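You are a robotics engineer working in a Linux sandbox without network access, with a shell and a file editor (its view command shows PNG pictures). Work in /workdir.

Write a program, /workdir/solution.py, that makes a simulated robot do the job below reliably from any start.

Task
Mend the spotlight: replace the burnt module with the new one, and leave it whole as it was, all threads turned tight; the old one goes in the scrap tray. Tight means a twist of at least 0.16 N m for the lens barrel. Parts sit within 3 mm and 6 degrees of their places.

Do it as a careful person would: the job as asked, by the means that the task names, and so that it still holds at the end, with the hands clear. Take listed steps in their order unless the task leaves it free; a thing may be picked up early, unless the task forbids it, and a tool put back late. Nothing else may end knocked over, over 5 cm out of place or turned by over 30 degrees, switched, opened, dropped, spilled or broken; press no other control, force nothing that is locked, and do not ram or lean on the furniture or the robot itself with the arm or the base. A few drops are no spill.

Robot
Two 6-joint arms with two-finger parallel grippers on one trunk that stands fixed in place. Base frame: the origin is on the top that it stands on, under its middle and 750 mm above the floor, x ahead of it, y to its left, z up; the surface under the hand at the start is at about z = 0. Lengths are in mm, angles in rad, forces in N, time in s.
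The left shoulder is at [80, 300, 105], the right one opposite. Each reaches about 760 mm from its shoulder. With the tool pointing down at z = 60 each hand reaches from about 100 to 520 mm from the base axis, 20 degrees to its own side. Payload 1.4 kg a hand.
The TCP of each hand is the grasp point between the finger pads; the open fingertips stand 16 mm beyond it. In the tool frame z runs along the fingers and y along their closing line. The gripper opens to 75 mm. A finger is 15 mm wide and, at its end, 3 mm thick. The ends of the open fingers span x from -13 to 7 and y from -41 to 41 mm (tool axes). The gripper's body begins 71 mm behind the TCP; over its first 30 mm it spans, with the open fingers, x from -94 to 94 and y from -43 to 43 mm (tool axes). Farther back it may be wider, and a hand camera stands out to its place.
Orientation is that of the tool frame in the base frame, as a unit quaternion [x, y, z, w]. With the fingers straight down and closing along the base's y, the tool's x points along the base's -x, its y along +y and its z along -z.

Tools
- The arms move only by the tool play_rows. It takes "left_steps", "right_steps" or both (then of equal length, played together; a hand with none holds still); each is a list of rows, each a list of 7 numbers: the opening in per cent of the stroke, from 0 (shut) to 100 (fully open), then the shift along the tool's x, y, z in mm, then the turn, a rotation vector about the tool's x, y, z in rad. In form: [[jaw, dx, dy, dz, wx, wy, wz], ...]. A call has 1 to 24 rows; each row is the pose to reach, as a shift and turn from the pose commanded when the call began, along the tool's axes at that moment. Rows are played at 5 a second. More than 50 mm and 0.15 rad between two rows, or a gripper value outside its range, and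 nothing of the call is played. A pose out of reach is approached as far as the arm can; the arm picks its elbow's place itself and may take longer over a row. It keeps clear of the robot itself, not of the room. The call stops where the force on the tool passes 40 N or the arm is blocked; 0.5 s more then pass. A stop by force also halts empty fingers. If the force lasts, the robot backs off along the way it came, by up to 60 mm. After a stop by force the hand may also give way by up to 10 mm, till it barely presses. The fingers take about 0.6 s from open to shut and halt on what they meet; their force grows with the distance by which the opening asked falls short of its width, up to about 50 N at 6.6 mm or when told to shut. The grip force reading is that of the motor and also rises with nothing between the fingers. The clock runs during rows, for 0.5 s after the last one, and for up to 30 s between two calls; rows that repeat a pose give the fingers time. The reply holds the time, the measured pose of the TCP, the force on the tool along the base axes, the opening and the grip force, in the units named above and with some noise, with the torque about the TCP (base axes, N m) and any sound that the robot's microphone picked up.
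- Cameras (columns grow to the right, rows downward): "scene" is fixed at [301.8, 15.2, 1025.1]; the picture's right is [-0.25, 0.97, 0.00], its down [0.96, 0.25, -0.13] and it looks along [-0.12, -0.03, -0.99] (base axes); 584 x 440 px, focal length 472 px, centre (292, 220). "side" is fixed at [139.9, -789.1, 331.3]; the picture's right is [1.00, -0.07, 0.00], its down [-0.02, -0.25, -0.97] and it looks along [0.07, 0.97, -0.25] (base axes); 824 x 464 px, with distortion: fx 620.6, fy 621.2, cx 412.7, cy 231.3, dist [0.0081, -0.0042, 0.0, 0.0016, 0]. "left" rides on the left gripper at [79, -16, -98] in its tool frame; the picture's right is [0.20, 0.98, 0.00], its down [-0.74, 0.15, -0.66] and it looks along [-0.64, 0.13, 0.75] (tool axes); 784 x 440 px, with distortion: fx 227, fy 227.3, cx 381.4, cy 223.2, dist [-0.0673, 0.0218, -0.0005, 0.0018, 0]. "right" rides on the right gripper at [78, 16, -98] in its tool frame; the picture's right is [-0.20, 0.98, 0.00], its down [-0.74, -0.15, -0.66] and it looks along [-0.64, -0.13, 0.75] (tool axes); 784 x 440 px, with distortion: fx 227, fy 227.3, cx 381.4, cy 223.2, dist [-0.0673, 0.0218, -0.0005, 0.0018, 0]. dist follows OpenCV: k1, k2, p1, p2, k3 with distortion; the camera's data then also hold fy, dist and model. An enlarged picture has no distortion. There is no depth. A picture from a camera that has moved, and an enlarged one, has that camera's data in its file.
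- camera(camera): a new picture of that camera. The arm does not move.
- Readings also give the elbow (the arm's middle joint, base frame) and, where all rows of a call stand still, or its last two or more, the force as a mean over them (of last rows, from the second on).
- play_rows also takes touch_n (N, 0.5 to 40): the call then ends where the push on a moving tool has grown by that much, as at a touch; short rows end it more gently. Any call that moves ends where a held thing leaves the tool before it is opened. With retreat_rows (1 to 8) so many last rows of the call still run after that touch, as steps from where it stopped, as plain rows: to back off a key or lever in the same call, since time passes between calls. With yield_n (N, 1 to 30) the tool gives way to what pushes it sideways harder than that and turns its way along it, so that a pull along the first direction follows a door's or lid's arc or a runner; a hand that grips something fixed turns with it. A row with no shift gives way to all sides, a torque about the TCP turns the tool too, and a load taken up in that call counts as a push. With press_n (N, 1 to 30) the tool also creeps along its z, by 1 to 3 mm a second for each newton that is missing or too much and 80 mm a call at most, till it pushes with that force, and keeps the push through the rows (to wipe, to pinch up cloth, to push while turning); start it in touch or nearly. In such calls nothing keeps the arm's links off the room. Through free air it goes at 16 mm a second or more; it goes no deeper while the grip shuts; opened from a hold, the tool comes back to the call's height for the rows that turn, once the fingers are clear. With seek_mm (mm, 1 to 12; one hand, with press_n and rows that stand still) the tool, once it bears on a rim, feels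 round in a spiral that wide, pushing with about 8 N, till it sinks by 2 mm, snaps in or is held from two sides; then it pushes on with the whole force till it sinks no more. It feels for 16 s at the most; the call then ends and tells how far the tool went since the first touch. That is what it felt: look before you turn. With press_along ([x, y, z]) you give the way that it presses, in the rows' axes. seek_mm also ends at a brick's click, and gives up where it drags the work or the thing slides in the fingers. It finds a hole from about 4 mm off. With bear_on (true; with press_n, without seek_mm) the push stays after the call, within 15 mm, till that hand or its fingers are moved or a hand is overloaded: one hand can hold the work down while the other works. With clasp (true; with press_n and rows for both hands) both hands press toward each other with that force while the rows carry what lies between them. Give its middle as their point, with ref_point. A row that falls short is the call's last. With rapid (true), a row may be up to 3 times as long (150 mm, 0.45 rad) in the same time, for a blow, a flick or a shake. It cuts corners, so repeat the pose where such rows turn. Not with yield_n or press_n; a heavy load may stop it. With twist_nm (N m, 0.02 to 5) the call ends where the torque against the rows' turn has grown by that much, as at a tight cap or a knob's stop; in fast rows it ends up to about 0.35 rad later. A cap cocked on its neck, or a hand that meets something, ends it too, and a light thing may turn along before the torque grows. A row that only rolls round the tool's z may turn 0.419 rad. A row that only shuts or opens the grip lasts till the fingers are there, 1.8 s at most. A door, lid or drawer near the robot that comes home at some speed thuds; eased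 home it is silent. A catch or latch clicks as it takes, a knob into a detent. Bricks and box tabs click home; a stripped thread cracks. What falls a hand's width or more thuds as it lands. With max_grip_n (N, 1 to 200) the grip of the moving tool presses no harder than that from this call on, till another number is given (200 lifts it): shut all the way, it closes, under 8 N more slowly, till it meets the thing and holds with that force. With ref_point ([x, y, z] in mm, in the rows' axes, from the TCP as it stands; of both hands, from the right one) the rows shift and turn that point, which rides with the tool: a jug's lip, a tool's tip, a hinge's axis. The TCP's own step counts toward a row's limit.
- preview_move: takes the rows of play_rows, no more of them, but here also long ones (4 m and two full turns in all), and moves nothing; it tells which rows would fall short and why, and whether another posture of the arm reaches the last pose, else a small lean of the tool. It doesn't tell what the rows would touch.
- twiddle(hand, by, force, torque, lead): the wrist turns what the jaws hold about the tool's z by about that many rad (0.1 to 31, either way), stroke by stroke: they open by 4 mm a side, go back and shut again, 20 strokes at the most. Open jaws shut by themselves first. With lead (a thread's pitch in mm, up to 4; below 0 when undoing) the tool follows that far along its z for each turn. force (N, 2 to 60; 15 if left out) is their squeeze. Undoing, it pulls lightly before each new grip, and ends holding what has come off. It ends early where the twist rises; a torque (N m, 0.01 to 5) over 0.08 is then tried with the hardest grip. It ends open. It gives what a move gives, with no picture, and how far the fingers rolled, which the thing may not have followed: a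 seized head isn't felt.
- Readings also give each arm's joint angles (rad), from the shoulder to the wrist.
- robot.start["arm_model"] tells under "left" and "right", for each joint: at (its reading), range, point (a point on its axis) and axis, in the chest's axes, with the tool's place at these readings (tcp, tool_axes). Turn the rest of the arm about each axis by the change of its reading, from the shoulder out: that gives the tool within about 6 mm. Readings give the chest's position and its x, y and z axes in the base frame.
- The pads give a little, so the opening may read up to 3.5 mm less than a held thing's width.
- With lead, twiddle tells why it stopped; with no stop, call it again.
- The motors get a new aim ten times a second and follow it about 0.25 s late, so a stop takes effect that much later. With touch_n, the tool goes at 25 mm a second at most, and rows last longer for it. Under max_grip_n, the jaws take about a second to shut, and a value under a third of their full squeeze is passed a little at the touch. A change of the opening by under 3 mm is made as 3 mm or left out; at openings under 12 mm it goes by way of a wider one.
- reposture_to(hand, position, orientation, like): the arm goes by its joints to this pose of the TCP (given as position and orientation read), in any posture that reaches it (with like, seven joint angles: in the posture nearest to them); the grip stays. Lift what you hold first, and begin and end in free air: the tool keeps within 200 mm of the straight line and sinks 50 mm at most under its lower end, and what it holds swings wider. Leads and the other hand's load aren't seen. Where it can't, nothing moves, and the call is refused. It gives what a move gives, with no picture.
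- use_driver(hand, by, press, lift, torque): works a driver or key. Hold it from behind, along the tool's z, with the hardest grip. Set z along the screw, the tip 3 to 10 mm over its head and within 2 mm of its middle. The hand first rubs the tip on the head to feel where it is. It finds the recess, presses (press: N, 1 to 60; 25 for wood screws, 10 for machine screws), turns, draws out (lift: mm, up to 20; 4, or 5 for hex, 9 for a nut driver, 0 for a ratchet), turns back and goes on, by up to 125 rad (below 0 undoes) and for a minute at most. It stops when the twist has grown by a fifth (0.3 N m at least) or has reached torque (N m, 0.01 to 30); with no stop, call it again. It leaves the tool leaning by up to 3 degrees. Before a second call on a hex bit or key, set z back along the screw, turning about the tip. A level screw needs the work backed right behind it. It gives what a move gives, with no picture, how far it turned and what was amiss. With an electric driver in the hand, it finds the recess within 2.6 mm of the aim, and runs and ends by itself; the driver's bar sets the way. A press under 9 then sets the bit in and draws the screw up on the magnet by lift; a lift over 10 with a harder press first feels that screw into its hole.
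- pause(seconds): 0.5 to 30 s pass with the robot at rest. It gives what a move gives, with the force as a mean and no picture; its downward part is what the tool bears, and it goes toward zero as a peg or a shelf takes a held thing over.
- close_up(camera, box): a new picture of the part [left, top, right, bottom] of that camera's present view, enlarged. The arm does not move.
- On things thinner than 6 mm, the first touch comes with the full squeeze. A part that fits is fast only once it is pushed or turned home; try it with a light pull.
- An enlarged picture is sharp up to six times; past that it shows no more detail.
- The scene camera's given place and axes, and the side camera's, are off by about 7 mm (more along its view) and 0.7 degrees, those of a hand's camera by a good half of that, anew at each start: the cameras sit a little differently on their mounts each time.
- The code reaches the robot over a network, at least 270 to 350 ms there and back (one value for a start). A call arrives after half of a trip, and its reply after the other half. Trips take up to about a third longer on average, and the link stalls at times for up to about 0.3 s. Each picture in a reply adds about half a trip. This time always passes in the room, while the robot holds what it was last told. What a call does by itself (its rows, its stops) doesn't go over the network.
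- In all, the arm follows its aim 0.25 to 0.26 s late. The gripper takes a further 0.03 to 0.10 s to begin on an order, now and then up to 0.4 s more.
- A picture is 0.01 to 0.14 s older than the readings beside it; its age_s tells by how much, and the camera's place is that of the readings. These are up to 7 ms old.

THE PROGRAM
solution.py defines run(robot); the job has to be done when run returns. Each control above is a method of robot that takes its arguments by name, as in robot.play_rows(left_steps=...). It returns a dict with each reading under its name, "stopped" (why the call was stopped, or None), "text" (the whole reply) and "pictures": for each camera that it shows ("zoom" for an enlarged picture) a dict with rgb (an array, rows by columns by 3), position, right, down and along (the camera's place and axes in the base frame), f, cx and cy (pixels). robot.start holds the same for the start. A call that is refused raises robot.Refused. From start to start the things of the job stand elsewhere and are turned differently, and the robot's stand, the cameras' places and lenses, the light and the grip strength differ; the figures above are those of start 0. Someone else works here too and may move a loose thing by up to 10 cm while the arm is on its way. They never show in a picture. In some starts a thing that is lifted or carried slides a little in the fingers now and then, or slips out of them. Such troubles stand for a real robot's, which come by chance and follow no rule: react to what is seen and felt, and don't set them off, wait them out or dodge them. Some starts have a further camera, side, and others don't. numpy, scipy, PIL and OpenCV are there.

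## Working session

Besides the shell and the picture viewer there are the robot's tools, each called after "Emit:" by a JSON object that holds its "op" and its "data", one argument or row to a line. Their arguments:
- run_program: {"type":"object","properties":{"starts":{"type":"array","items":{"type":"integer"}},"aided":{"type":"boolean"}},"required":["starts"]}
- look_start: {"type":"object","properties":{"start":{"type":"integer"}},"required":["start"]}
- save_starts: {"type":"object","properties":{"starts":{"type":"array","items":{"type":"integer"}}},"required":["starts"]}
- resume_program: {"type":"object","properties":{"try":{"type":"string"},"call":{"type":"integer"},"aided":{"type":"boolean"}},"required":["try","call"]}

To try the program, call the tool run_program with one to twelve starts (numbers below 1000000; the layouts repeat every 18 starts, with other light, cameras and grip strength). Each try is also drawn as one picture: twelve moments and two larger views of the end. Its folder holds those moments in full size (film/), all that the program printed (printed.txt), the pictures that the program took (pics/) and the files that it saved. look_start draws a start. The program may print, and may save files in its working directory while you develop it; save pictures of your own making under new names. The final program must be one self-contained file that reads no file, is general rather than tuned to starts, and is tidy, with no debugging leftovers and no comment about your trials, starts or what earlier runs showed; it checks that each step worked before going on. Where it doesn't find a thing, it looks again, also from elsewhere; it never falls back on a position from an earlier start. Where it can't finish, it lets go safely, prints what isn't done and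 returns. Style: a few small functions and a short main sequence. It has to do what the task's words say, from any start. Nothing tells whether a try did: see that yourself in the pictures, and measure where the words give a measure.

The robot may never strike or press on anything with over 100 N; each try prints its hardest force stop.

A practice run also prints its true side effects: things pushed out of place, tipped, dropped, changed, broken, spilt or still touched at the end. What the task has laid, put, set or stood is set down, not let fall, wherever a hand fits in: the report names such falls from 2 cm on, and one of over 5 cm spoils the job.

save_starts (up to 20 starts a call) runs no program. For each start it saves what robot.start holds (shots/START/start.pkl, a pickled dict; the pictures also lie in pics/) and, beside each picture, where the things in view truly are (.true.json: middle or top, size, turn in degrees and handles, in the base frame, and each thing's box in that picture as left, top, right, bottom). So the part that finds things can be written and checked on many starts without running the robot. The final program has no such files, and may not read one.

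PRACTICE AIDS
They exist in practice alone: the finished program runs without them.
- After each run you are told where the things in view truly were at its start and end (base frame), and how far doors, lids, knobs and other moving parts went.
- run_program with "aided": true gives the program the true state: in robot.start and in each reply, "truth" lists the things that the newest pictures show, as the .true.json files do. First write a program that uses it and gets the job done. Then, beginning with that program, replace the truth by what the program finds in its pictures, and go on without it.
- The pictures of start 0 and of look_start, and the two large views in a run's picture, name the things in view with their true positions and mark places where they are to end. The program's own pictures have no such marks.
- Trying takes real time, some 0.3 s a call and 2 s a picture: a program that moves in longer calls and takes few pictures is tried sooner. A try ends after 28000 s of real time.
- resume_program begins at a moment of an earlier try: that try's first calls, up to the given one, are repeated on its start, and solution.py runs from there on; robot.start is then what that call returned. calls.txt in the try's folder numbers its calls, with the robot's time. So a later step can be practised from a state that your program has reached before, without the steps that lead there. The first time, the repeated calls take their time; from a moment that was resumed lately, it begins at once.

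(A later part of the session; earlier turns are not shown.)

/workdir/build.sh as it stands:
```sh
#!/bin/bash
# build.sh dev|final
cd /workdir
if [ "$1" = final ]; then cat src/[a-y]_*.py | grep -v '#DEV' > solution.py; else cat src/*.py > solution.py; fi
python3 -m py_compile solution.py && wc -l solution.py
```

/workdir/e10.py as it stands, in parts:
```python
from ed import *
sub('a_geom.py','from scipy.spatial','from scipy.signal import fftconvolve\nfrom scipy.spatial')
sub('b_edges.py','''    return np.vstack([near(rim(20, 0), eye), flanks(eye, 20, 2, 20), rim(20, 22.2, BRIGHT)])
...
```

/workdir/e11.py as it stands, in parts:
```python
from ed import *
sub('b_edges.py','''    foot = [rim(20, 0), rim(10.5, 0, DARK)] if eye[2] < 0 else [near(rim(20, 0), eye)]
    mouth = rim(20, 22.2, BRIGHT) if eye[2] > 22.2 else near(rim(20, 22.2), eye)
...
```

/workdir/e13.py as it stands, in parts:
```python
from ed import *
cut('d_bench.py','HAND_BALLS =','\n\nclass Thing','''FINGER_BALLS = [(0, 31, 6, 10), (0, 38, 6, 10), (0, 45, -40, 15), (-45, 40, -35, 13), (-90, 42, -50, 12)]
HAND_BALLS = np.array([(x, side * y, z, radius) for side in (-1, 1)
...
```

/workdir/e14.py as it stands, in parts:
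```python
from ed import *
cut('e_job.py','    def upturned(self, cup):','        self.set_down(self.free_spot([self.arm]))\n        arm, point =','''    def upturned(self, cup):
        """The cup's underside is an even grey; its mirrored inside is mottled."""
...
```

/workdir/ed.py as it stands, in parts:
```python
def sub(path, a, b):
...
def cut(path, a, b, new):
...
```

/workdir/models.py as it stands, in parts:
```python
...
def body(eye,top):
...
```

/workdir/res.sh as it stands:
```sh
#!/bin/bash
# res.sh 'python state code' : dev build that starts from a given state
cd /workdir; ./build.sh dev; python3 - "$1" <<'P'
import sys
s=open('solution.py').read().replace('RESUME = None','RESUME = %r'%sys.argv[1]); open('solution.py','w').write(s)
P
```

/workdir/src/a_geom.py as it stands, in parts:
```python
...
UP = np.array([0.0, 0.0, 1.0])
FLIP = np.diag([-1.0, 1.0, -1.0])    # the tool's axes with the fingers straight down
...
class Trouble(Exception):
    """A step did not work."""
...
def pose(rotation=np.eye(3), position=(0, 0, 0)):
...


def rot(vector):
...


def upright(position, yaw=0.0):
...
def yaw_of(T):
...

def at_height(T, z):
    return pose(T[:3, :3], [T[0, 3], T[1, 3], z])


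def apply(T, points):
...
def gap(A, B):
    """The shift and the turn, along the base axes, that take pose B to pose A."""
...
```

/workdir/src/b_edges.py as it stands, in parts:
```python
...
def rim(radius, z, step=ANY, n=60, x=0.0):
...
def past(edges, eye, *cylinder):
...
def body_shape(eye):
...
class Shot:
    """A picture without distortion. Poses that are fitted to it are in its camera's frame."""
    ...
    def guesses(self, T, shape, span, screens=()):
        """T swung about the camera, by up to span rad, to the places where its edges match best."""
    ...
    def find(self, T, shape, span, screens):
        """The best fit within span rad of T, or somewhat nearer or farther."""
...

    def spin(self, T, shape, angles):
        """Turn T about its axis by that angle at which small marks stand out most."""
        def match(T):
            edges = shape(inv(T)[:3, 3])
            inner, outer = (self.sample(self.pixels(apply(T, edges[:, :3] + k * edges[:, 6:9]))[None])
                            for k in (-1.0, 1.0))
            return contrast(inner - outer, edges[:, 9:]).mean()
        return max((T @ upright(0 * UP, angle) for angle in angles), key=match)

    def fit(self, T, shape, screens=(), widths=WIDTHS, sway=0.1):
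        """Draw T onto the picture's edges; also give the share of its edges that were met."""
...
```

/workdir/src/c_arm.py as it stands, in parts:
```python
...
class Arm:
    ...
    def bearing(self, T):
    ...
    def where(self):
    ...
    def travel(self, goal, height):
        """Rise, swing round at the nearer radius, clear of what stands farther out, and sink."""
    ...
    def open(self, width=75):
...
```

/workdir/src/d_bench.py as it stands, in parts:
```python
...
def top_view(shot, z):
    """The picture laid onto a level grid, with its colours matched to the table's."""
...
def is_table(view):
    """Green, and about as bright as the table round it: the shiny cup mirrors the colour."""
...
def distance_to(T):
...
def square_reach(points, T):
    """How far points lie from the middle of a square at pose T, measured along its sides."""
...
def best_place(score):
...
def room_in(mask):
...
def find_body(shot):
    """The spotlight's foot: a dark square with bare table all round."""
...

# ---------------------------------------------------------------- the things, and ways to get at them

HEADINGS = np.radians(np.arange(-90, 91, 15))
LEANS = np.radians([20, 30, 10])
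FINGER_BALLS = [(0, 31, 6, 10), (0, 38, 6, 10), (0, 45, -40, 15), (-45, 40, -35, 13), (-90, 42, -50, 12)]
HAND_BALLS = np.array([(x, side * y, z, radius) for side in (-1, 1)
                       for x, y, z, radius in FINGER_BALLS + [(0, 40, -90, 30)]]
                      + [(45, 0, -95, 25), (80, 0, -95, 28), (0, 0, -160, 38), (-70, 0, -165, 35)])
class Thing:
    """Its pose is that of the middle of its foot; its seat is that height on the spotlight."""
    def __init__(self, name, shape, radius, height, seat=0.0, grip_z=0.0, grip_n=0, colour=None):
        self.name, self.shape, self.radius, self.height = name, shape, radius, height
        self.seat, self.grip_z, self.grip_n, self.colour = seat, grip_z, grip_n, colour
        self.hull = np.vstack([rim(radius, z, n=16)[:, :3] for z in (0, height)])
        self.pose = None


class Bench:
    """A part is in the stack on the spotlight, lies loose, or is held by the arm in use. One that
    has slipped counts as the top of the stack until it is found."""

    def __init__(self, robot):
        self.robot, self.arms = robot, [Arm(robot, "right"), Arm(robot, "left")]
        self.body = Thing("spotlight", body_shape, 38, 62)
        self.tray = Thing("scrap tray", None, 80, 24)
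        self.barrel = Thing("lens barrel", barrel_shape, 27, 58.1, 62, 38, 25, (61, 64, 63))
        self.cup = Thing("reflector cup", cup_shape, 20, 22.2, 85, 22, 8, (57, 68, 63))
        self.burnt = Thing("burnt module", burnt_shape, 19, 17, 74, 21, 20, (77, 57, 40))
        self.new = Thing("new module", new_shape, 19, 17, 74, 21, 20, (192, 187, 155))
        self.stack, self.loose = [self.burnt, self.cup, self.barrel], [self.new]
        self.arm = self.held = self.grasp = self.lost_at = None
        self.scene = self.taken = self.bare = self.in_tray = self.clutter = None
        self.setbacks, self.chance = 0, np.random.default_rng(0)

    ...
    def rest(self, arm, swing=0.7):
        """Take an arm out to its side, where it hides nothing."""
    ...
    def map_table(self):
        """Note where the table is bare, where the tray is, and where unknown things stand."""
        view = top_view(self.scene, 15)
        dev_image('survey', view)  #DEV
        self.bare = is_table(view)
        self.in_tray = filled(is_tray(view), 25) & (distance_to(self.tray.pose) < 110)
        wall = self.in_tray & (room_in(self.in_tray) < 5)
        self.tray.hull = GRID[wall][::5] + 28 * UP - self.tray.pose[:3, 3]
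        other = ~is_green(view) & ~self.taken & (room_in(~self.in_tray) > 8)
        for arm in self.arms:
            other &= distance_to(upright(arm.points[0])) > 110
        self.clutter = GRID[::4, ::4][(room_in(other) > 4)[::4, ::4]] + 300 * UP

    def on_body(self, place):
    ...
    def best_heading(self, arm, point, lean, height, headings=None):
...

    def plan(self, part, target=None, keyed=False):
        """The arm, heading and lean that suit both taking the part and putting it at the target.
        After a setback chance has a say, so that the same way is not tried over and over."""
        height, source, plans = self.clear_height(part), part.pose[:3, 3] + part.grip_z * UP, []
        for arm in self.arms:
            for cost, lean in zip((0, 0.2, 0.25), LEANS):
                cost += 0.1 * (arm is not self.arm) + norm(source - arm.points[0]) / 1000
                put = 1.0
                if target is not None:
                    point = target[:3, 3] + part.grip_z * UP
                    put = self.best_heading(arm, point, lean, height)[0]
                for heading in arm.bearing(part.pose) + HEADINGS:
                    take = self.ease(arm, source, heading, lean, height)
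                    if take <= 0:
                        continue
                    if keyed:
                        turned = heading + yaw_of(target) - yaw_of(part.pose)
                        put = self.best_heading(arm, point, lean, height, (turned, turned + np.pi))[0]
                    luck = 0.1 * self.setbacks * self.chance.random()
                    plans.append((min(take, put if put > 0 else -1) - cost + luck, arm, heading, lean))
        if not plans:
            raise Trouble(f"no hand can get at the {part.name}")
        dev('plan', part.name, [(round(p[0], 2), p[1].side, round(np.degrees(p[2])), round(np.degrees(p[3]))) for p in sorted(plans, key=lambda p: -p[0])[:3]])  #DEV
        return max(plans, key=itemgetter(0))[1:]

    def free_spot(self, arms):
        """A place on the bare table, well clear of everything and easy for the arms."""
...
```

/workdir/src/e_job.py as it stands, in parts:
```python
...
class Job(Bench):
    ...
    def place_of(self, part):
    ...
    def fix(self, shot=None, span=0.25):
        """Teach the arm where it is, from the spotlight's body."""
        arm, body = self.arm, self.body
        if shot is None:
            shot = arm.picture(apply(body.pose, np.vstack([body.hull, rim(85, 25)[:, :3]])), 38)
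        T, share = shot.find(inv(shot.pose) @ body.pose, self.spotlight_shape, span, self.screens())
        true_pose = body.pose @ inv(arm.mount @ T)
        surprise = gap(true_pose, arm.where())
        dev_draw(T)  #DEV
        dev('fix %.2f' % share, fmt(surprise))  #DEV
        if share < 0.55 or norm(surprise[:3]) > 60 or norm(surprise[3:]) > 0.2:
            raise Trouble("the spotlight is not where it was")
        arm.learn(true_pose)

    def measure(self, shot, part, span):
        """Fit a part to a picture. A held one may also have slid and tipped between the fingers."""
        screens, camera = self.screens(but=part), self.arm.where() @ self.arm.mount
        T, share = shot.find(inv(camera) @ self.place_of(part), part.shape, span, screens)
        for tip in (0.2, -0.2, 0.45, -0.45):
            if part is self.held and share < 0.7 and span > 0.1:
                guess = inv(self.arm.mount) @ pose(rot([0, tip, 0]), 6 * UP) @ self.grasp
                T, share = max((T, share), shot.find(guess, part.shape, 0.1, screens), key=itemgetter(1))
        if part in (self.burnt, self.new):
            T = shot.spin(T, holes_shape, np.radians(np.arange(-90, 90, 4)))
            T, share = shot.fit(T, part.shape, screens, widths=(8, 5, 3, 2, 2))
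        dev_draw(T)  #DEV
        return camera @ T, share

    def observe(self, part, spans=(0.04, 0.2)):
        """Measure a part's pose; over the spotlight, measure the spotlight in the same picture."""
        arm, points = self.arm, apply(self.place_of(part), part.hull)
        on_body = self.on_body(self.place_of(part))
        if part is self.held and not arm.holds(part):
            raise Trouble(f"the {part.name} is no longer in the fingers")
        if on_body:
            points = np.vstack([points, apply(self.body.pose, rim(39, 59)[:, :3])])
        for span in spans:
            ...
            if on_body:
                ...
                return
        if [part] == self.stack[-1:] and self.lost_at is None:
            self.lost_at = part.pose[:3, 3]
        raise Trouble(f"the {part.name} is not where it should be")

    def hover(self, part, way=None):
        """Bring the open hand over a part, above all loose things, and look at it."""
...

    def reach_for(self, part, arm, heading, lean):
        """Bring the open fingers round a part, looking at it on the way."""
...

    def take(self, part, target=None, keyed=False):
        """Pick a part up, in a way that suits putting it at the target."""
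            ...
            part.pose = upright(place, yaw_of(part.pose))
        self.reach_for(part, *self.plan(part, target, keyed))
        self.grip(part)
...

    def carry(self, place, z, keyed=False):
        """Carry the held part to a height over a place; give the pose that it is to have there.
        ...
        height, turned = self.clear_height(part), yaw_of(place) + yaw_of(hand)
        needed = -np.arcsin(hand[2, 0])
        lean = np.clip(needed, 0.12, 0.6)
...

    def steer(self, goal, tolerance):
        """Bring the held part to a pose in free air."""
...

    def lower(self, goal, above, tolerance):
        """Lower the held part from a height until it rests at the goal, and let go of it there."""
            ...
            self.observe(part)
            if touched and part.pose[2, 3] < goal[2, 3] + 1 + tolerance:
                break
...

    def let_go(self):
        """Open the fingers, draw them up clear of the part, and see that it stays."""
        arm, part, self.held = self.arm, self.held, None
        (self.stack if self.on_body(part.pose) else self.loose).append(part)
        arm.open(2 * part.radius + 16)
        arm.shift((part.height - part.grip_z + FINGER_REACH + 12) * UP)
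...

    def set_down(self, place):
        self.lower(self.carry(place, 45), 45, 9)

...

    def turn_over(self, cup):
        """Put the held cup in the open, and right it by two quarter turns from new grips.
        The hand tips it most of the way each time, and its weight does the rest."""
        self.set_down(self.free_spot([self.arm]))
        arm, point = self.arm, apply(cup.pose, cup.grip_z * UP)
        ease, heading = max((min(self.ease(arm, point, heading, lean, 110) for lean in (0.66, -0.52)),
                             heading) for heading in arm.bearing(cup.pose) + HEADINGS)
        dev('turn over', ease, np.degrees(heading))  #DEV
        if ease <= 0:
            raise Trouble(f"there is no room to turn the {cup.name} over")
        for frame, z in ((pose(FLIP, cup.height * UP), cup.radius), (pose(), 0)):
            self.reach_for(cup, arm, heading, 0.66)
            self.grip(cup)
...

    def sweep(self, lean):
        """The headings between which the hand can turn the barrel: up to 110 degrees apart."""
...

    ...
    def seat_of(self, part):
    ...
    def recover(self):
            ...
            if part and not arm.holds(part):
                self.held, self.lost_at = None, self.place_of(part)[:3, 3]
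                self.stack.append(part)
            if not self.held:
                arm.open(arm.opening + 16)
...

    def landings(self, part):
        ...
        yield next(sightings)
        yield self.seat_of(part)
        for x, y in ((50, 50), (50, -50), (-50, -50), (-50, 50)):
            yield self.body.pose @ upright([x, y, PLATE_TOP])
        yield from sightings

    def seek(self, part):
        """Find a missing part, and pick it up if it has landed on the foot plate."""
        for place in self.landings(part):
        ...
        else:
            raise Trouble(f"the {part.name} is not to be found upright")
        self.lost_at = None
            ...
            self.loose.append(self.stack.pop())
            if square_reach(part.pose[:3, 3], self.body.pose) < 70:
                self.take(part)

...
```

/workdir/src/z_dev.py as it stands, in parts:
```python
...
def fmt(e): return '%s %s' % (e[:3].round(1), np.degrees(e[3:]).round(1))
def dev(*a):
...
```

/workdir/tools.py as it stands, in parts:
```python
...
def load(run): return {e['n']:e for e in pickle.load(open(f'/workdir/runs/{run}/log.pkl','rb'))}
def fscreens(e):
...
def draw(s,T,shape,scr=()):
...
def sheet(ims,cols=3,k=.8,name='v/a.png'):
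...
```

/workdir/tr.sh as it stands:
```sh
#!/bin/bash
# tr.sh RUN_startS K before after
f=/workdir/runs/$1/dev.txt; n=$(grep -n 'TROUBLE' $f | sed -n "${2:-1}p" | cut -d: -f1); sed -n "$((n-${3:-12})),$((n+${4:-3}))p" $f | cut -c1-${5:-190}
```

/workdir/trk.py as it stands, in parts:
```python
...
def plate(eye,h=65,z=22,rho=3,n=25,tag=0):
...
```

```bash
cd /workdir; cp -r src old/src_031; cat ed.py; cat tools.py; sed -n 1,40p s18.py; cat rep.sh
```

```text
def sub(path, a, b):
    path='/workdir/src/'+path; s=open(path).read(); assert s.count(a)==1,(path,a,s.count(a)); open(path,'w').write(s.replace(a,b))
def cut(path, a, b, new):
    path='/workdir/src/'+path; s=open(path).read(); i=s.index(a); j=s.index(b,i) if b else len(s); open(path,'w').write(s[:i]+new+s[j:])
exec(open('/workdir/solution.py').read()); import glob,sys
def refine(views,model,G,free,widths=(8,6,5,4,3,3,2,2,2)):
    for w in widths:
        A=np.eye(len(free))*5.0; b=np.zeros(len(free))
        for v in views:
            s,T,scr=v[:3]; T,sh=s.fit(T,lambda e:model(e,G),scr,widths=(w,)); v[1]=T; v[3:]=[sh]
            eye=inv(T)[:3,3]; E0=model(eye,G); E,u,n=s.outline(T,lambda e:E0,scr)
            ok=np.array([(E0==r).all(1).argmax() for r in E]); d,q=s.steps(E,u,n,w); X=apply(T,E[:,:3])
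            g=np.c_[n,-(n*X[:,:2]).sum(1)/X[:,2]]*s.f/X[:,2:]@T[:3,:3]; J=np.c_[g,np.cross(E[:,:3],g)]
            K=np.array([((model(eye,{**G,k:G[k]+1e-6})[ok,:3]-E[:,:3])/1e-6*g).sum(1) for k in free]).T
            sg=max(.7,w/2); k=q/(1+(d/sg)**2)**2
            P=np.linalg.inv(J.T@(J*k[:,None])+np.eye(6)*1e-6); B=K.T@(J*k[:,None])
            A+=K.T@(K*k[:,None])-B@P@B.T; b+=K.T@(k*d)-B@P@(J.T@(k*d))
        x=np.linalg.solve(A,b); x*=min(1,1.0/abs(x).max())
        for k,dx in zip(free,x): G[k]+=float(dx)
    print({k:round(G[k],2) for k in G}); print('sd',dict(zip(free,(np.sqrt(np.diag(np.linalg.inv(A)))*.5).round(2).tolist())))
def load(run): return {e['n']:e for e in pickle.load(open(f'/workdir/runs/{run}/log.pkl','rb'))}
def fscreens(e):
    a=Arm.__new__(Arm); a.mount=e['mount']; a.opening=e['opening']; return a.finger_screens()
def draw(s,T,shape,scr=()):
    T,sh=s.fit(T,shape,scr,widths=(2,)); im=s.rgb[:,:,::-1].copy(); dev_draw(T,im); cv2.putText(im,'%.2f'%sh,(5,430),0,.7,(0,255,255),2); return im
def sheet(ims,cols=3,k=.8,name='v/a.png'):
    ims=[cv2.resize(i,None,fx=k,fy=k,interpolation=cv2.INTER_AREA) for i in ims]; ims+=[0*ims[0]]*(-len(ims)%cols)
    cv2.imwrite('/workdir/'+name,np.vstack([np.hstack(ims[i:i+cols]) for i in range(0,len(ims),cols)]))
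exec(open('/workdir/tools.py').read())
out={0:[],1:[]}
def mottle(s,T):
    face=s.sample(s.pixels(apply(T, rim(15.5, 22.2)[:, :3]))[None])[0].mean(1)
    return round(float(abs(np.diff(np.log(face+5))).mean()),3)
for run in sorted(glob.glob('runs/02[5689]_start*')):
    L=load(run[5:]); lines=[l for l in open(run+'/dev.txt') if 'see reflector cup' in l and ' at [' not in l and 'TRUE' in l and 12<float(l.split()[-1])<62 and float(l.split()[5])>0.8]
    for l in lines:
        e=L[int(l[1:].split()[0])]; s=Shot(e['pic']); s.pose=e['where']@e['mount']; t=e['truth']['reflector cup']; scr=fscreens(e)
        T,sh=s.find(inv(s.pose)@upright(e['where'][:3,3]-22*UP),cup_shape,0.15,scr)
        out[int(t['tilt']>90)].append((mottle(s,T),round(float(sh),2)))
print(sorted(out[0])[:12],len(out[0]),sorted(out[1]))
#!/bin/bash
# rep.sh RUN : troubles and ends of each try
for d in $(ls -d /workdir/runs/$1_* | sort -V); do echo "== $(basename $d) $(tail -1 $d/calls.txt)"; grep -E "TROUBLE|Not done|Error|Traceback" $d/printed.txt $d/dev.txt -h | cut -c1-160; done
```

```bash
cd /workdir; cat > e16.py <<'E'
from ed import *
# --- things: settled pose, tilt
sub('d_bench.py','''        self.pose = None


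class Bench:''','''        self.pose = None

    def lowest(self, T):
        return min(apply(T, self.hull), key=itemgetter(2))

    def settled(self, T):
        """How it comes to lie when let go at T: it rocks on its rim, to stand or onto its side."""
        tilt, hinge, pivot = tilt_of(T), np.cross(UP, T[:3, 2]), self.lowest(T)
        R = rot((np.pi / 2 * (tilt > 1) - tilt) * hinge / (norm(hinge) + 1e-9))
        return pose(R, pivot - R @ pivot) @ T


class Bench:''')
sub('a_geom.py','''def at_height(T, z):''','''def tilt_of(T):
    return np.arccos(np.clip(T[2, 2], -1, 1))


def at_height(T, z):''')
sub('d_bench.py','''    def plan(self, part, target=None, keyed=False):''','''    def headings(self, arm, part):
        """A part that has tipped is taken from the side to which it leans, or if it can, the other."""
        if tilt_of(part.pose) < TIPPED:
            return arm.bearing(part.pose) + HEADINGS
        sides = [0, np.pi] if tilt_of(part.pose) < 1 else [0]
        return np.arctan2(*-part.pose[1::-1, 2]) + np.add.outer(sides, [0, -0.2, 0.2]).ravel()

    def plan(self, part, target=None, keyed=False, leans=LEANS):''')
sub('d_bench.py','zip((0, 0.2, 0.25), LEANS)','zip((0, 0.2, 0.25), leans)')
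sub('d_bench.py','for heading in arm.bearing(part.pose) + HEADINGS:\n                    take','for heading in self.headings(arm, part):\n                    take')
sub('d_bench.py','''LEANS = np.radians([20, 30, 10])
''','''LEANS = np.radians([20, 30, 10])
FAR_FORWARD, FAR_BACK = 0.66, -0.52    # the farthest leans with the fingers at the table
TIPPED = 0.25                          # from this tilt on, a part does not count as upright
''')
sub('d_bench.py','''# ---------------------------------------------------------------- the things, and ways''','''def find_newcomer(shot, was_bare, lost_at):
    """The largest patch that used to be bare table, by preference near where a part was lost."""
    room = room_in(was_bare & ~is_table(top_view(shot, 15)))
    dev('newcomer', room.max(), best_place(room - distance_to(upright(lost_at)) / 100))  #DEV
    return upright(best_place(room - distance_to(upright(lost_at)) / 100)) if room.max() > 6 else None


# ---------------------------------------------------------------- the things, and ways''')
sub('d_bench.py','''        self.bare = is_table(view)
''','''        self.bare = is_table(view)
        if self.lost_at is None:
            self.was_bare = self.bare
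''')
sub('d_bench.py','self.scene = self.taken = self.bare = self.in_tray = self.clutter = None','self.scene = self.taken = self.bare = self.was_bare = self.in_tray = self.clutter = None')

# --- measuring a tipped part
cut('e_job.py','    def measure(self','        if part in (self.burnt, self.new):','''    def mishaps(self, part):
        """Other poses that a part may have taken: slid and tipped in the fingers, or fallen over."""
        if part is self.held:
            return [self.arm.where() @ pose(rot([0, tip, 0]), 6 * UP) @ self.grasp
                    for tip in (0.2, -0.2, 0.45, -0.45)]
        if part is not self.cup or self.lost_at is None or self.on_body(part.pose):
            return []
        middle = at_height(part.pose, part.radius)[:3, 3]
        return [upright(middle, heading) @ pose(rot([0, -tilt, 0])) @ upright(-part.height / 2 * UP)
                for tilt, headings in ((0.5, range(8)), (np.pi / 2, np.arange(-1.5, 2)))
                for heading in np.multiply(headings, np.pi / 4)]

    def measure(self, shot, part, span):
        """Fit a part to a picture; give its pose and the share of its edges that were met."""
        screens, camera = self.screens(but=part), self.arm.where() @ self.arm.mount
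        T, share = shot.find(inv(camera) @ self.place_of(part), part.shape, span, screens)
        for guess in self.mishaps(part):
            if share < 0.7 and span > 0.1:
                other = shot.find(inv(camera) @ guess, part.shape, span, screens)
                T, share = max((T, share), other, key=itemgetter(1))
''')
sub('e_job.py','''        if [part] == self.stack[-1:] and self.lost_at is None:
            self.lost_at = part.pose[:3, 3]
''','''        if part in self.loose + self.stack[-1:] and self.lost_at is None:
            self.lose(part, part.pose)
''')
sub('e_job.py','''    def hover(self, part, way=None):''','''    def lose(self, part, place):
        self.loose = [other for other in self.loose if other is not part]
        self.stack = [other for other in self.stack if other is not part] + [part]
        self.held, self.lost_at = None, place[:3, 3]

    def hover(self, part, way=None):''')
sub('e_job.py','''                self.held, self.lost_at = None, self.place_of(part)[:3, 3]
                self.stack.append(part)
''','''                self.lose(part, self.place_of(part))
''')
sub('e_job.py','''    def take(self, part, target=None, keyed=False):''','''    def take(self, part, target=None, keyed=False, leans=LEANS):''')
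sub('e_job.py','self.reach_for(part, *self.plan(part, target, keyed))','self.reach_for(part, *self.plan(part, target, keyed, leans))')
cut('e_job.py','        needed = -np.arcsin','    def steer','''        needed = np.arctan2(-hand[2, 0], -hand[2, 2])
        lean = np.clip(needed, 0.12, 0.6) if needed > -0.6 else FAR_BACK
        tipped = pose(rot((needed - lean) * hand[:3, 1]))
        tipped = at_height(tipped, -part.lowest(tipped)[2])
        ease, heading = self.best_heading(arm, place[:3, 3] + (tipped @ hand)[2, 3] * UP, lean, height,
                                          (turned, turned + np.pi) if keyed else None)
        if ease <= 0:
            raise Trouble(f"the {arm.side} hand cannot bring the {part.name} to its place")
        goal = upright(place[:3, 3], heading - yaw_of(hand)) @ tipped
        arm.travel(at_height(goal, z) @ hand, height)
        return goal

''')
sub('e_job.py','goal[2, 3] + 1 + tolerance:','goal[2, 3] + 1 + 1.6 * tolerance:')
sub('e_job.py','''        arm, part, self.held = self.arm, self.held, None
''','''        arm, part, self.held = self.arm, self.held, None
        part.pose = part.settled(part.pose)
''')
sub('e_job.py','self.lower(self.carry(place, 45), 45, 9)','self.lower(self.carry(place, 48), 48, 9)')
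cut('e_job.py','    def turn_over','    def sweep','''    def turn_over(self, cup):
        """Right the held cup in the open, by two quarter turns from new grips.
        The hand tips it most of the way each time, and its weight does the rest."""
        place = self.free_spot([self.arm])
        self.set_down(place)
        self.take(cup, leans=[FAR_FORWARD])
        self.grasp = self.grasp @ pose(FLIP, cup.height * UP)
        self.set_down(place)
        self.take(cup)
        self.set_down(place)

''')
sub('e_job.py','''        yield self.seat_of(part)
''','''        yield self.seat_of(part)
        yield find_newcomer(self.scene, self.was_bare & ~self.taken, self.lost_at)
''')
sub('e_job.py','''"""Find a missing part, and pick it up if it has landed on the foot plate."""''','''"""Find a missing part, and pick it up if it has tipped or has landed on the foot plate."""''')
sub('e_job.py','is not to be found upright','is not to be found')
sub('e_job.py','if square_reach(part.pose[:3, 3], self.body.pose) < 70:','if square_reach(part.pose[:3, 3], self.body.pose) < 70 or tilt_of(part.pose) > TIPPED:')
E
python3 e16.py && ./build.sh dev && cat > s20.py <<'E'
exec(open('/workdir/tools.py').read())
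import time
L=load('031_start132'); e=L[30]; s=Shot(e['pic']); cam=e['where']@e['mount']; scr=fscreens(e)
j=Job.__new__(Job); j.cup=Thing('cup',cup_shape,20,22.2,85,22,8); j.held=None; j.lost_at=1; j.body=Thing('b',None,1,1); j.body.pose=upright([268,-100,0]); j.cup.pose=upright([272,-198,0])
ims=[]
for g in j.mishaps(j.cup):
    t=time.time(); T,sh=s.find(inv(cam)@g,cup_shape,0.2,scr); W=cam@T; print(round(sh,2),W[:3,3],W[:3,2],round(time.time()-t,1)); ims.append(draw(s,T,cup_shape,scr))
sheet(ims,4,.5)
L=load('031_start135'); e=L[61]; s=Shot(e['pic']); cam=e['where']@e['mount']; print(cam[:3,3], e['truth'].keys())
E
python3 s20.py; grep -n "find body" runs/031_start135/dev.txt | head -3
```

```text
1322 solution.py
0.52 [ 267.99 -179.4    13.19] [-0.5  -0.23  0.83] 0.7
0.39 [ 266.03 -175.11   13.62] [-0.41 -0.43  0.8 ] 0.7
0.26 [ 272.12 -189.85   12.55] [-0.1  -0.5   0.86] 0.7
0.32 [ 251.44 -183.87   26.01] [ 0.43 -0.35  0.83] 0.8
0.33 [ 287.18 -192.65  -10.33] [0.43 0.   0.9 ] 0.8
0.32 [ 268.66 -195.54    6.47] [0.38 0.31 0.87] 0.7
0.98 [ 270.93 -182.68    7.5 ] [-0.25  0.37  0.9 ] 0.1
0.97 [ 270.95 -182.66    7.49] [-0.25  0.37  0.9 ] 0.1
0.22 [ 263.12 -219.32   26.93] [-0.36  0.93 -0.05] 0.7
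0.28 [ 277.01 -182.79   17.5 ] [-0.94  0.32  0.12] 0.7
0.37 [ 316.67 -190.3    -3.15] [-0.97 -0.23  0.09] 0.7
0.41 [ 298.95 -149.9    -4.86] [-0.4  -0.92 -0.03] 0.7
[136.68   1.19 182.56] dict_keys(['spotlight body', 'new module', 'reflector cup', 'lens barrel', 'burnt module', 'scrap', 'scrap tray', 'blue tote'])
4:[0 7s] find body 0.8779108 [ 186. -104.]
111:[25 187s] find body 0.8813268 [ 186. -104.]
145:[33 230s] find body 0.8852308 [ 188. -104.]
```

View /workdir/v/a.png

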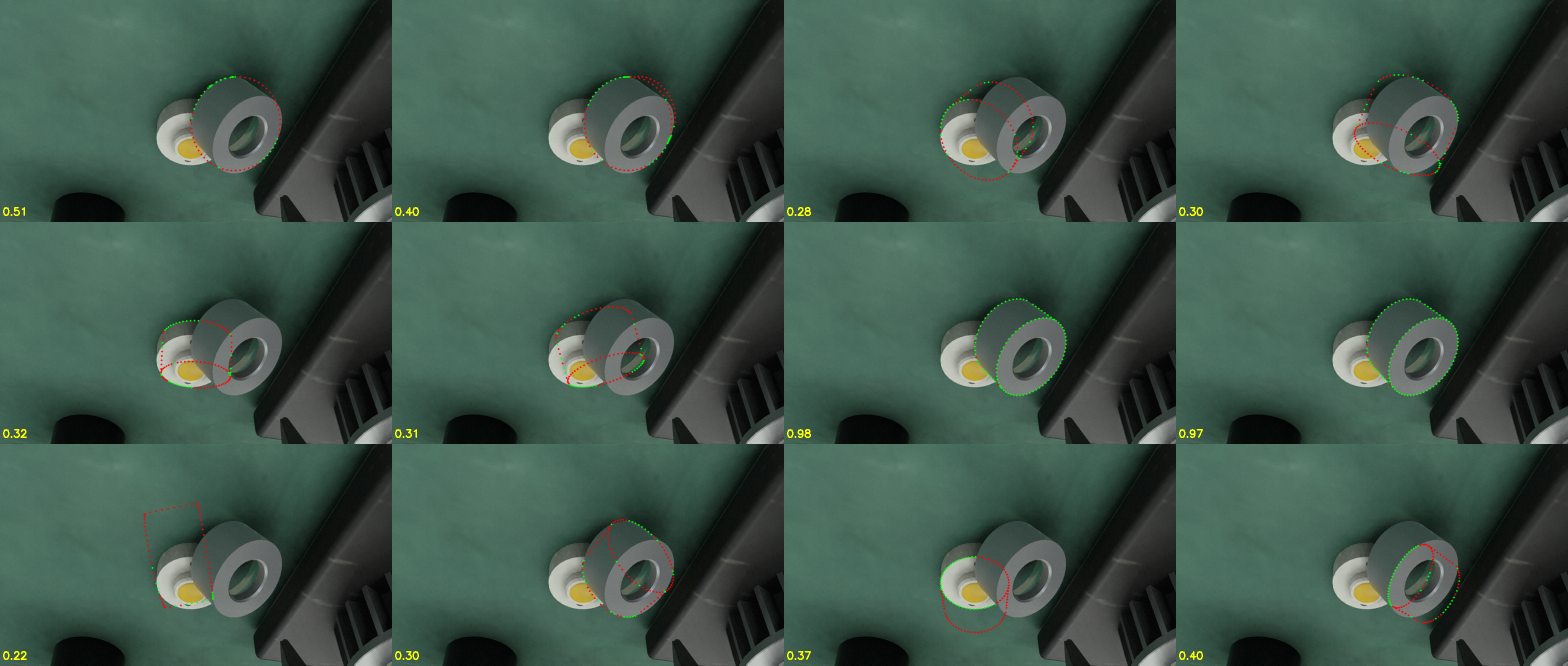

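```bash
cd /workdir; cat > s21.py <<'E'
exec(open('/workdir/tools.py').read())
import time
L=load('031_start135'); e=L[61]; s=Shot(e['pic']); cam=e['where']@e['mount']; scr=fscreens(e)
sc=Shot([v for k,v in L.items() if k<0][0]['pic']); B=find_body(sc); print(B[:3,3],np.degrees(yaw_of(B)))
shape=lambda eye: past(body_shape(eye),eye,20.5,74.5,95)
T0=inv(cam)@B
T,sh=s.find(T0,shape,0.25,scr); print(sh)
for scale in (1,.95,1.05,.89,1.12,.84):
    for g in s.guesses(pose(T0[:3,:3],scale*T0[:3,3]),shape,0.25,scr):
        T,sh=s.fit(g,shape,scr); tp=B@inv(e['mount']@T); print(scale,round(sh,2),fmt(gap(tp,e['where'])))
E
python3 s21.py; grep -n -E "fix|forget|TROUBLE" runs/031_start135/dev.txt | sed -n 28,60p | cut -c1-120
```

```text
[ 186. -104.    0.] 24.0
0.3383084577114428
1 0.23 [-15.8 -10.4  15.3] [-7.2 -4.5 -4.1]
1 0.25 [-13.8  -2.5  18.3] [-8.5 -2.6 -4.1]
1 0.34 [-3.6 -6.8  7.8] [-4.7  0.4 -1.9]
0.95 0.26 [-15.7 -12.3   9.8] [-8.4 -6.4 -5.2]
0.95 0.25 [-1.4 -8.3  8.2] [-8.4 -0.8 -0.5]
0.95 0.22 [ 1.  -9.3 -0.1] [-4.4  3.6 -2.5]
1.05 0.25 [-17.7  -9.1  19.6] [-6.4 -3.8 -3.6]
1.05 0.28 [-12.2   5.3  24.2] [-6.7  1.  -2.5]
1.05 0.27 [-4.8  2.8 22.2] [-8.4  2.3 -2.8]
0.89 0.17 [ -1.3 -17.8   4.9] [-10.5  -3.1   0.5]
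0.89 0.2 [  6.3 -14.6  -0.2] [-8.8  2.7 -0.6]
0.89 0.22 [ -6.2 -22.1  -0.7] [-7.8 -3.9 -0.4]
1.12 0.24 [-15.4  12.9  32.5] [-8.   1.8 -2.8]
1.12 0.3 [-23.5   9.6  43.9] [-7.9  0.2 -3.1]
1.12 0.18 [-12.7   4.2  32.8] [-2.7  1.5 -2.3]
0.84 0.18 [  3.1 -25.6  -4.2] [-12.8  -2.1  -1.3]
0.84 0.21 [  4.  -28.7  -9.9] [-8.9  1.  -0.5]
0.84 0.21 [  2.7 -23.6  -8.8] [-6.5 -4.5 -3.8]
158:[36 242s] fix 0.98 [0.3 0.  0.2] [0.1 0.  0.1]
161:[37 245s] fix 0.98 [ 0.2 -0.7 -0.2] [ 0.   0.1 -0. ]
167:[38 253s] fix 0.97 [-0.3  0.3  0.1] [ 0. -0.  0.]
189:[43 284s] fix 0.96 [0.7 0.6 0.1] [-0.  -0.3 -0.3]
214:[50 325s] fix 0.94 [-0.2  0.1 -0.3] [ 0.1 -0.1 -0.2]
215:[51 325s] fix 0.96 [-0.  -0.  -0.1] [ 0.  -0.  -0.1]
221:[52 331s] fix 0.93 [ 0.4 -0.5  0.2] [-0.  -0.1 -0.1]
225:[53 334s] fix 0.94 [-0.1  0.1  0.4] [0.1 0.1 0.3]
229:[54 337s] fix 0.96 [-0.2  0.5 -0.4] [-0.  -0.1 -0.1]
261:[61 380s] fix 0.34 [-3.6 -6.8  7.8] [-4.7  0.4 -1.9]
262:[61 380s] TROUBLE the spotlight is not where it was
281:[65 413s] fix 0.90 [ -5.1 -32.    4.4] [-2.6 -3.7 -2.2]
282:[66 413s] fix 0.89 [ 0.1 -0.1  0. ] [-0. -0.  0.]
304:[72 446s] fix 0.91 [1.9 0.8 0.3] [-0.   0.1  0.4]
305:[73 446s] fix 0.84 [-0.1 -0.3 -0.7] [-0.  -0.2  0.2]
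309:[74 450s] fix 0.85 [ 0.5 -0.  -0. ] [ 0.  -0.1  0. ]
313:[75 452s] fix 0.90 [-0.3  0.2  0.3] [-0.1 -0.2 -0.3]
317:[76 455s] fix 0.83 [-0.1 -0.4 -0.5] [-0.1 -0.1  0.2]
340:[81 488s] fix 0.95 [-0.5  0.7  0.5] [-0.1  0.2  0.1]
341:[82 488s] fix 0.95 [-0.1 -0.  -0.2] [ 0.  -0.  -0.1]
350:[83 497s] fix 0.96 [-0.2  0.   0. ] [ 0.1 -0.2  0.1]
354:[84 502s] fix 0.95 [ 0.2 -0.5  0.2] [-0.1 -0.1  0.2]
358:[85 506s] fix 0.98 [-0.2  1.   0.1] [ 0.  0. -0.]
363:[86 508s] fix 0.98 [-0.3  0.1  0.3] [0.  0.1 0.2]
365:[87 512s] fix 0.93 [ 1.3 -1.  -0.8] [ 0.3  0.3 -0.3]
368:[88 518s] fix 0.95 [-1.9  0.3  0. ] [-0.1 -0.4  0.3]
369:[89 518s] fix 0.95 [-0.1  0.  -0. ] [-0.  -0.1  0. ]
372:[90 521s] fix 0.96 [0.2 0.1 0.4] [-0.1 -0.   0. ]
375:[91 524s] fix 0.96 [ 0.7 -0.8 -0.2] [-0.1 -0.  -0. ]
381:[92 534s] fix 0.98 [ 0.5 -0.2 -0.2] [ 0.3  0.5 -0. ]
387:[93 547s] fix 0.99 [ 0.5 -0.4 -0. ] [ 0.   0.  -0.1]
393:[94 559s] fix 1.00 [-0.2  0.4  0. ] [-0.1  0.1 -0. ]
399:[95 572s] fix 0.98 [ 0.6 -1.  -0.1] [ 0.   0.  -0.3]
```

```bash
cd /workdir; cat >> s21.py <<'E'
print()
for d in [(25,0),(-25,0),(0,25),(0,-25),(18,18),(-18,18)]:
    t=time.time(); T,sh=s.find(inv(cam)@upright([*d,0])@B,shape,0.25,scr); tp=B@inv(e['mount']@T); print(d,round(sh,2),fmt(gap(tp,e['where'])),round(time.time()-t,1))
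E
python3 s21.py | tail -7
```

```text
(25, 0) 0.32 [-17.5  -7.4   5.6] [-2.5 -4.5 -2.1] 1.1
(-25, 0) 0.37 [ 9.  -9.4  7.5] [-6.4  4.3 -1.7] 1.1
(0, 25) 0.9 [ -5.2 -31.3   5.7] [-2.4 -3.9 -2. ] 0.1
(0, -25) 0.34 [-23.4  21.2  36.1] [-10.3  -0.2  -4.1] 1.1
(18, 18) 0.52 [ -4.1 -33.3   5.5] [-1.8 -3.5 -2. ] 1.1
(-18, 18) 0.9 [ -5.2 -31.3   5.7] [-2.4 -3.9 -2. ] 0.5
```

```bash
cd /workdir; cat > e17.py <<'E'
from ed import *
sub('b_edges.py','''    def spin(self''','''    def find_any(self, poses, shape, span, screens):
        """The best fit near the first pose; in a wide search, failing that, near one of the others."""
        best = self.find(poses[0], shape, span, screens)
        for T in poses[1:]:
            if best[1] < 0.7 and span > 0.1:
                best = max(best, self.find(T, shape, span, screens), key=itemgetter(1))
        return best

    def spin(self''')
sub('e_job.py','''        T, share = shot.find(inv(shot.pose) @ body.pose, self.spotlight_shape, span, self.screens())
''','''        places = [body.pose] + [body.pose @ upright(step) for step in rim(25, 0, n=6)[:, :3]]
        T, share = shot.find_any(inv(shot.pose) @ places, self.spotlight_shape, span, self.screens())
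''')
cut('e_job.py','        T, share = shot.find(inv(camera) @ self.place_of','        if part in (self.burnt, self.new):','''        places = [self.place_of(part)] + self.mishaps(part)
        T, share = shot.find_any(inv(camera) @ places, part.shape, span, screens)
''')
sub('d_bench.py','''        sides = [0, np.pi] if tilt_of(part.pose) < 1 else [0]
        return np.arctan2(*-part.pose[1::-1, 2]) + np.add.outer(sides, [0, -0.2, 0.2]).ravel()
''','''        x, y, z = part.pose[:3, 2]
        headings = np.arctan2(-y, -x) + np.array([0, -0.18, 0.18]) / np.hypot(x, y)
        return np.r_[headings, headings + np.pi] if z > 0.5 else headings
''')
E
python3 e17.py && ./build.sh dev
```

```text
1329 solution.py
```

Emit:
{"op": "run_program", "data": {
  "starts": [132,119,130,135],
  "aided": true
}}

```text
start 132: the program ran to its end; ended at 622 s after 312 calls; force stops 0; side effects: none; picture: runs/032_start132/film.png
truly, at the start (base frame, mm): spotlight body middle [264.0, -79.0, 41.0], turned -87.0 degrees; new module middle [294.0, -197.0, 9.0], turned -170.0 degrees; reflector cup middle [264.0, -79.0, 96.0], turned -87.0 degrees; lens barrel middle [264.0, -79.0, 91.0], turned -87.0 degrees; burnt module middle [264.0, -79.0, 83.0], turned -87.0 degrees; scrap top [255.0, 140.0, 4.0], turned -87.0 degrees; scrap tray middle [255.0, 140.0, 14.0], turned -87.0 degrees; leaflet middle [565.0, 14.0, 133.0], turned -104.0 degrees; blue tote middle [625.0, -550.0, 50.0], turned -91.0 degrees
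truly, at the end (base frame, mm): spotlight body middle [264.0, -79.0, 41.0], turned -87.0 degrees; new module middle [264.0, -79.0, 83.0], turned 93.0 degrees; reflector cup middle [264.0, -79.0, 96.0], turned -88.0 degrees; lens barrel middle [264.0, -79.0, 91.0], turned -125.0 degrees; burnt module middle [258.0, 136.0, 13.0], turned -67.0 degrees; scrap top [255.0, 140.0, 4.0], turned -87.0 degrees; scrap tray middle [255.0, 140.0, 14.0], turned -87.0 degrees; blue tote middle [625.0, -550.0, 50.0], turned -91.0 degrees

start 119: the program ran to its end; ended at 747 s after 388 calls; force stops 0; side effects: none; picture: runs/032_start119/film.png
truly, at the start (base frame, mm): spotlight body middle [214.0, 9.0, 41.0], turned -105.0 degrees; new module middle [383.0, -103.0, 9.0], turned -104.0 degrees; reflector cup middle [214.0, 9.0, 96.0], turned -105.0 degrees; lens barrel middle [214.0, 9.0, 91.0], turned -105.0 degrees; burnt module middle [214.0, 9.0, 83.0], turned -105.0 degrees; scrap top [305.0, 190.0, 4.0], turned -87.0 degrees; scrap tray middle [305.0, 190.0, 14.0], turned -87.0 degrees; leaflet middle [602.0, 56.0, 133.0], turned -99.0 degrees; blue tote middle [675.0, -500.0, 50.0], turned -91.0 degrees
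truly, at the end (base frame, mm): spotlight body middle [214.0, 9.0, 41.0], turned -105.0 degrees; new module middle [214.0, 10.0, 83.0], turned -105.0 degrees; reflector cup middle [214.0, 10.0, 96.0], turned -106.0 degrees; lens barrel middle [214.0, 9.0, 91.0], turned -150.0 degrees; burnt module middle [305.0, 191.0, 13.0], turned -66.0 degrees; scrap top [305.0, 190.0, 4.0], turned -87.0 degrees; scrap tray middle [305.0, 190.0, 14.0], turned -87.0 degrees; blue tote middle [675.0, -500.0, 50.0], turned -91.0 degrees
Setback: the part slipped from the left hand

start 130: the program ran to its end; ended at 627 s after 298 calls; force stops 0; side effects: none; picture: runs/032_start130/film.png
truly, at the start (base frame, mm): spotlight body middle [274.0, -203.0, 41.0], turned -104.0 degrees; new module middle [316.0, 16.0, 9.0], turned 176.0 degrees; reflector cup middle [274.0, -203.0, 96.0], turned -104.0 degrees; lens barrel middle [274.0, -203.0, 91.0], turned -104.0 degrees; burnt module middle [274.0, -203.0, 83.0], turned -104.0 degrees; scrap top [255.0, 190.0, 4.0], turned -87.0 degrees; scrap tray middle [255.0, 190.0, 14.0], turned -87.0 degrees; blue tote middle [625.0, -500.0, 50.0], turned -91.0 degrees; leaflet middle [642.0, 0.0, 133.0], turned -85.0 degrees
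truly, at the end (base frame, mm): spotlight body middle [274.0, -204.0, 41.0], turned -104.0 degrees; new module middle [275.0, -203.0, 83.0], turned 76.0 degrees; reflector cup middle [275.0, -203.0, 96.0], turned -87.0 degrees; lens barrel middle [274.0, -204.0, 91.0], turned -163.0 degrees; burnt module middle [261.0, 208.0, 13.0], turned -27.0 degrees; scrap top [255.0, 190.0, 4.0], turned -87.0 degrees; scrap tray middle [255.0, 190.0, 14.0], turned -87.0 degrees; blue tote middle [625.0, -500.0, 50.0], turned -91.0 degrees

start 135: the program ran to its end; ended at 723 s after 378 calls; force stops 0; side effects: none; picture: runs/032_start135/film.png
truly, at the start (base frame, mm): spotlight body middle [181.0, -90.0, 41.0], turned -67.0 degrees; new module middle [369.0, -83.0, 9.0], turned 133.0 degrees; reflector cup middle [181.0, -90.0, 96.0], turned -67.0 degrees; lens barrel middle [181.0, -90.0, 91.0], turned -67.0 degrees; burnt module middle [181.0, -90.0, 83.0], turned -67.0 degrees; scrap top [305.0, 190.0, 4.0], turned -87.0 degrees; scrap tray middle [305.0, 190.0, 14.0], turned -87.0 degrees; leaflet middle [607.0, 60.0, 133.0], turned -107.0 degrees; blue tote middle [675.0, -500.0, 50.0], turned -91.0 degrees
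truly, at the end (base frame, mm): spotlight body middle [181.0, -90.0, 41.0], turned -67.0 degrees; new module middle [181.0, -90.0, 83.0], turned 113.0 degrees; reflector cup middle [181.0, -90.0, 96.0], turned -142.0 degrees; lens barrel middle [181.0, -90.0, 91.0], turned -104.0 degrees; burnt module middle [314.0, 200.0, 13.0], turned -32.0 degrees; scrap top [305.0, 190.0, 4.0], turned -87.0 degrees; scrap tray middle [305.0, 190.0, 14.0], turned -87.0 degrees; blue tote middle [675.0, -500.0, 50.0], turned -91.0 degrees
Setback: the reflector cup is not where it should be
```

```bash
cd /workdir; ./tr.sh 032_start135 1 8 12 | cut -c1-200; awk '$0 ~ /22[0-9]\./' runs/031_start132/calls.txt | head -12; ./res.sh 'j.stack=[j.burnt,j.cup]; j.loose=[j.new,j.barrel]; j.lost_at=np.array([300,-240,110.]); j.skip=1'
```

```text
[60 371s] find reflector cup 1.4865245 [178.  64.   0.] [55.56 68.39 62.7 ] next 0.57150626
[60 371s] plan reflector cup [(0.63, 'left', -63, 20), (0.61, 'left', -78, 20), (0.61, 'left', -48, 20)]
[60 374s]    play l 2  p [260.6 468.5 160. ] lag [-1.7 -0.9  0. ] [-0.1 -0.2 -0.2] F [0.1, -0.3, 0.1] Mz -0.01 open 74.9
[61 374s] mount left [ 80.89 -15.7  -95.18] [0.95, 0.44, 0.95, 0.95, 0.95, 0.48, 0.49]
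[61 376s]    play l 2  p [260.6 468.5 160. ] lag [-1.7 -0.9  0. ] [-0.1 -0.2 -0.2] F [-0.4, -1.1, 0.0] Mz 0.02 open 61.9
[61 382s]    play l 24  p [179.5  67.3  89.2] lag [-2.6 -1.1 -1.6] [ 0.2 -0.5  0.1] F [0.1, 0.8, 0.2] Mz 0.0 open 61.9
[61 383s]    play l 1  p [179.4  67.4  89.1] lag [-2.5 -1.2 -1.5] [ 0.1 -0.4 -0. ] F [0.9, -0.7, 0.3] Mz -0.04 open 61.9
[62 383s] see reflector cup 0.12 [-20.2 -32.9 -10.6] [-5.6  5.3 -6. ]  TRUE [221.0, 127.0] yaw -68.0 tilt 0 z 0.0
[62 383s] TROUBLE the reflector cup is not where it should be
[62 387s]    play l 2  p [179.6  66.8  88.5] lag [-2.7 -0.6 -0.9] [ 0.2 -0.2  0.1] F [0.8, 0.0, 0.7] Mz 0.01 open 74.9
[62 393s]    play l 24  p [259.6 467.  158.2] lag [-0.7  0.6  1.8] [-0.5 -0.1 -0.5] F [-1.2, -0.3, -0.7] Mz 0.03 open 74.9
[62 393s] find body 0.87935454 [ 188. -104.]
[62 393s] find tray 58.0 [311.4  177.36   0.  ]
[62 393s] find lens barrel 1.6811291 [ 306. -224.    0.] [48.3  51.77 50.4 ] next 0.63724643
[62 393s] find burnt module 1.685395 [322. 188.   0.] [75.15 57.39 40.73] next 0.44829246
[62 393s] find reflector cup 1.4835361 [230. 118.   0.] [53.96 65.97 60.24] next 0.57573783
[62 395s]    play l 2  p [259.7 467.2 158.6] lag [-0.8  0.4  1.4] [-0.4 -0.3 -0.3] F [-0.4, -1.0, -0.3] Mz -0.01 open 61.9
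[62 400s]    play l 22  p [231.5 119.5  87.7] lag [-3.2  0.3 -0.1] [ 0.1 -0.3  0. ] F [0.4, -0.5, -0.6] Mz -0.05 open 61.9
[63 400s] see reflector cup 1.00 [-16.   22.3  -5. ] [1.1 4.4 1.7]  TRUE [221.0, 127.0] yaw -68.0 tilt 0 z 0.0
[63 407s]    play l 23  p [258.9 466.4 159.5] lag [-0.   1.2  0.5] [-0.3 -0.2 -0.3] F [-1.0, -0.1, -0.8] Mz 0.0 open 61.9
[63 407s] find body 0.8798628 [ 188. -104.]
106 221.2 s play_rows
107 223.0 s pause
108 224.4 s play_rows
109 228.4 s play_rows
110 228.7 s close_up
1329 solution.py
```

Emit:
{"op": "resume_program", "data": {
  "try": "031_start132",
  "call": 109,
  "aided": true
}}

```text
start 132: the program ran to its end; ended at 636 s after 190 calls; force stops 0; side effects: none; picture: runs/033_start132/film.png
truly, at the start (base frame, mm): spotlight body middle [264.0, -79.0, 41.0], turned -87.0 degrees; new module middle [294.0, -197.0, 9.0], turned -170.0 degrees; reflector cup middle [264.0, -79.0, 96.0], turned -87.0 degrees; lens barrel middle [264.0, -79.0, 91.0], turned -87.0 degrees; burnt module middle [264.0, -79.0, 83.0], turned -87.0 degrees; scrap top [255.0, 140.0, 4.0], turned -87.0 degrees; scrap tray middle [255.0, 140.0, 14.0], turned -87.0 degrees; leaflet middle [565.0, 14.0, 133.0], turned -104.0 degrees; blue tote middle [625.0, -550.0, 50.0], turned -91.0 degrees
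truly, at the end (base frame, mm): spotlight body middle [264.0, -79.0, 41.0], turned -87.0 degrees; new module middle [264.0, -79.0, 83.0], turned 93.0 degrees; reflector cup middle [264.0, -442.0, 11.0], turned -51.0 degrees; lens barrel middle [399.0, -247.0, 29.0], turned 179.0 degrees; burnt module middle [260.0, 134.0, 13.0], turned -67.0 degrees; scrap top [255.0, 140.0, 4.0], turned -87.0 degrees; scrap tray middle [255.0, 140.0, 14.0], turned -87.0 degrees; blue tote middle [625.0, -550.0, 50.0], turned -91.0 degrees
Setback: the reflector cup is not where it should be
Setback: the right hand cannot bring the reflector cup to its place
Setback: the right arm did not get where it was sent
Setback: the reflector cup is not where it should be
Setback: the reflector cup is not where it should be
Setback: the reflector cup is not where it should be
Setback: the reflector cup is not where it should be
Setback: the reflector cup is not where it should be
Not done: put_on reflector cup, screw_on lens barrel, scrap burnt module
```

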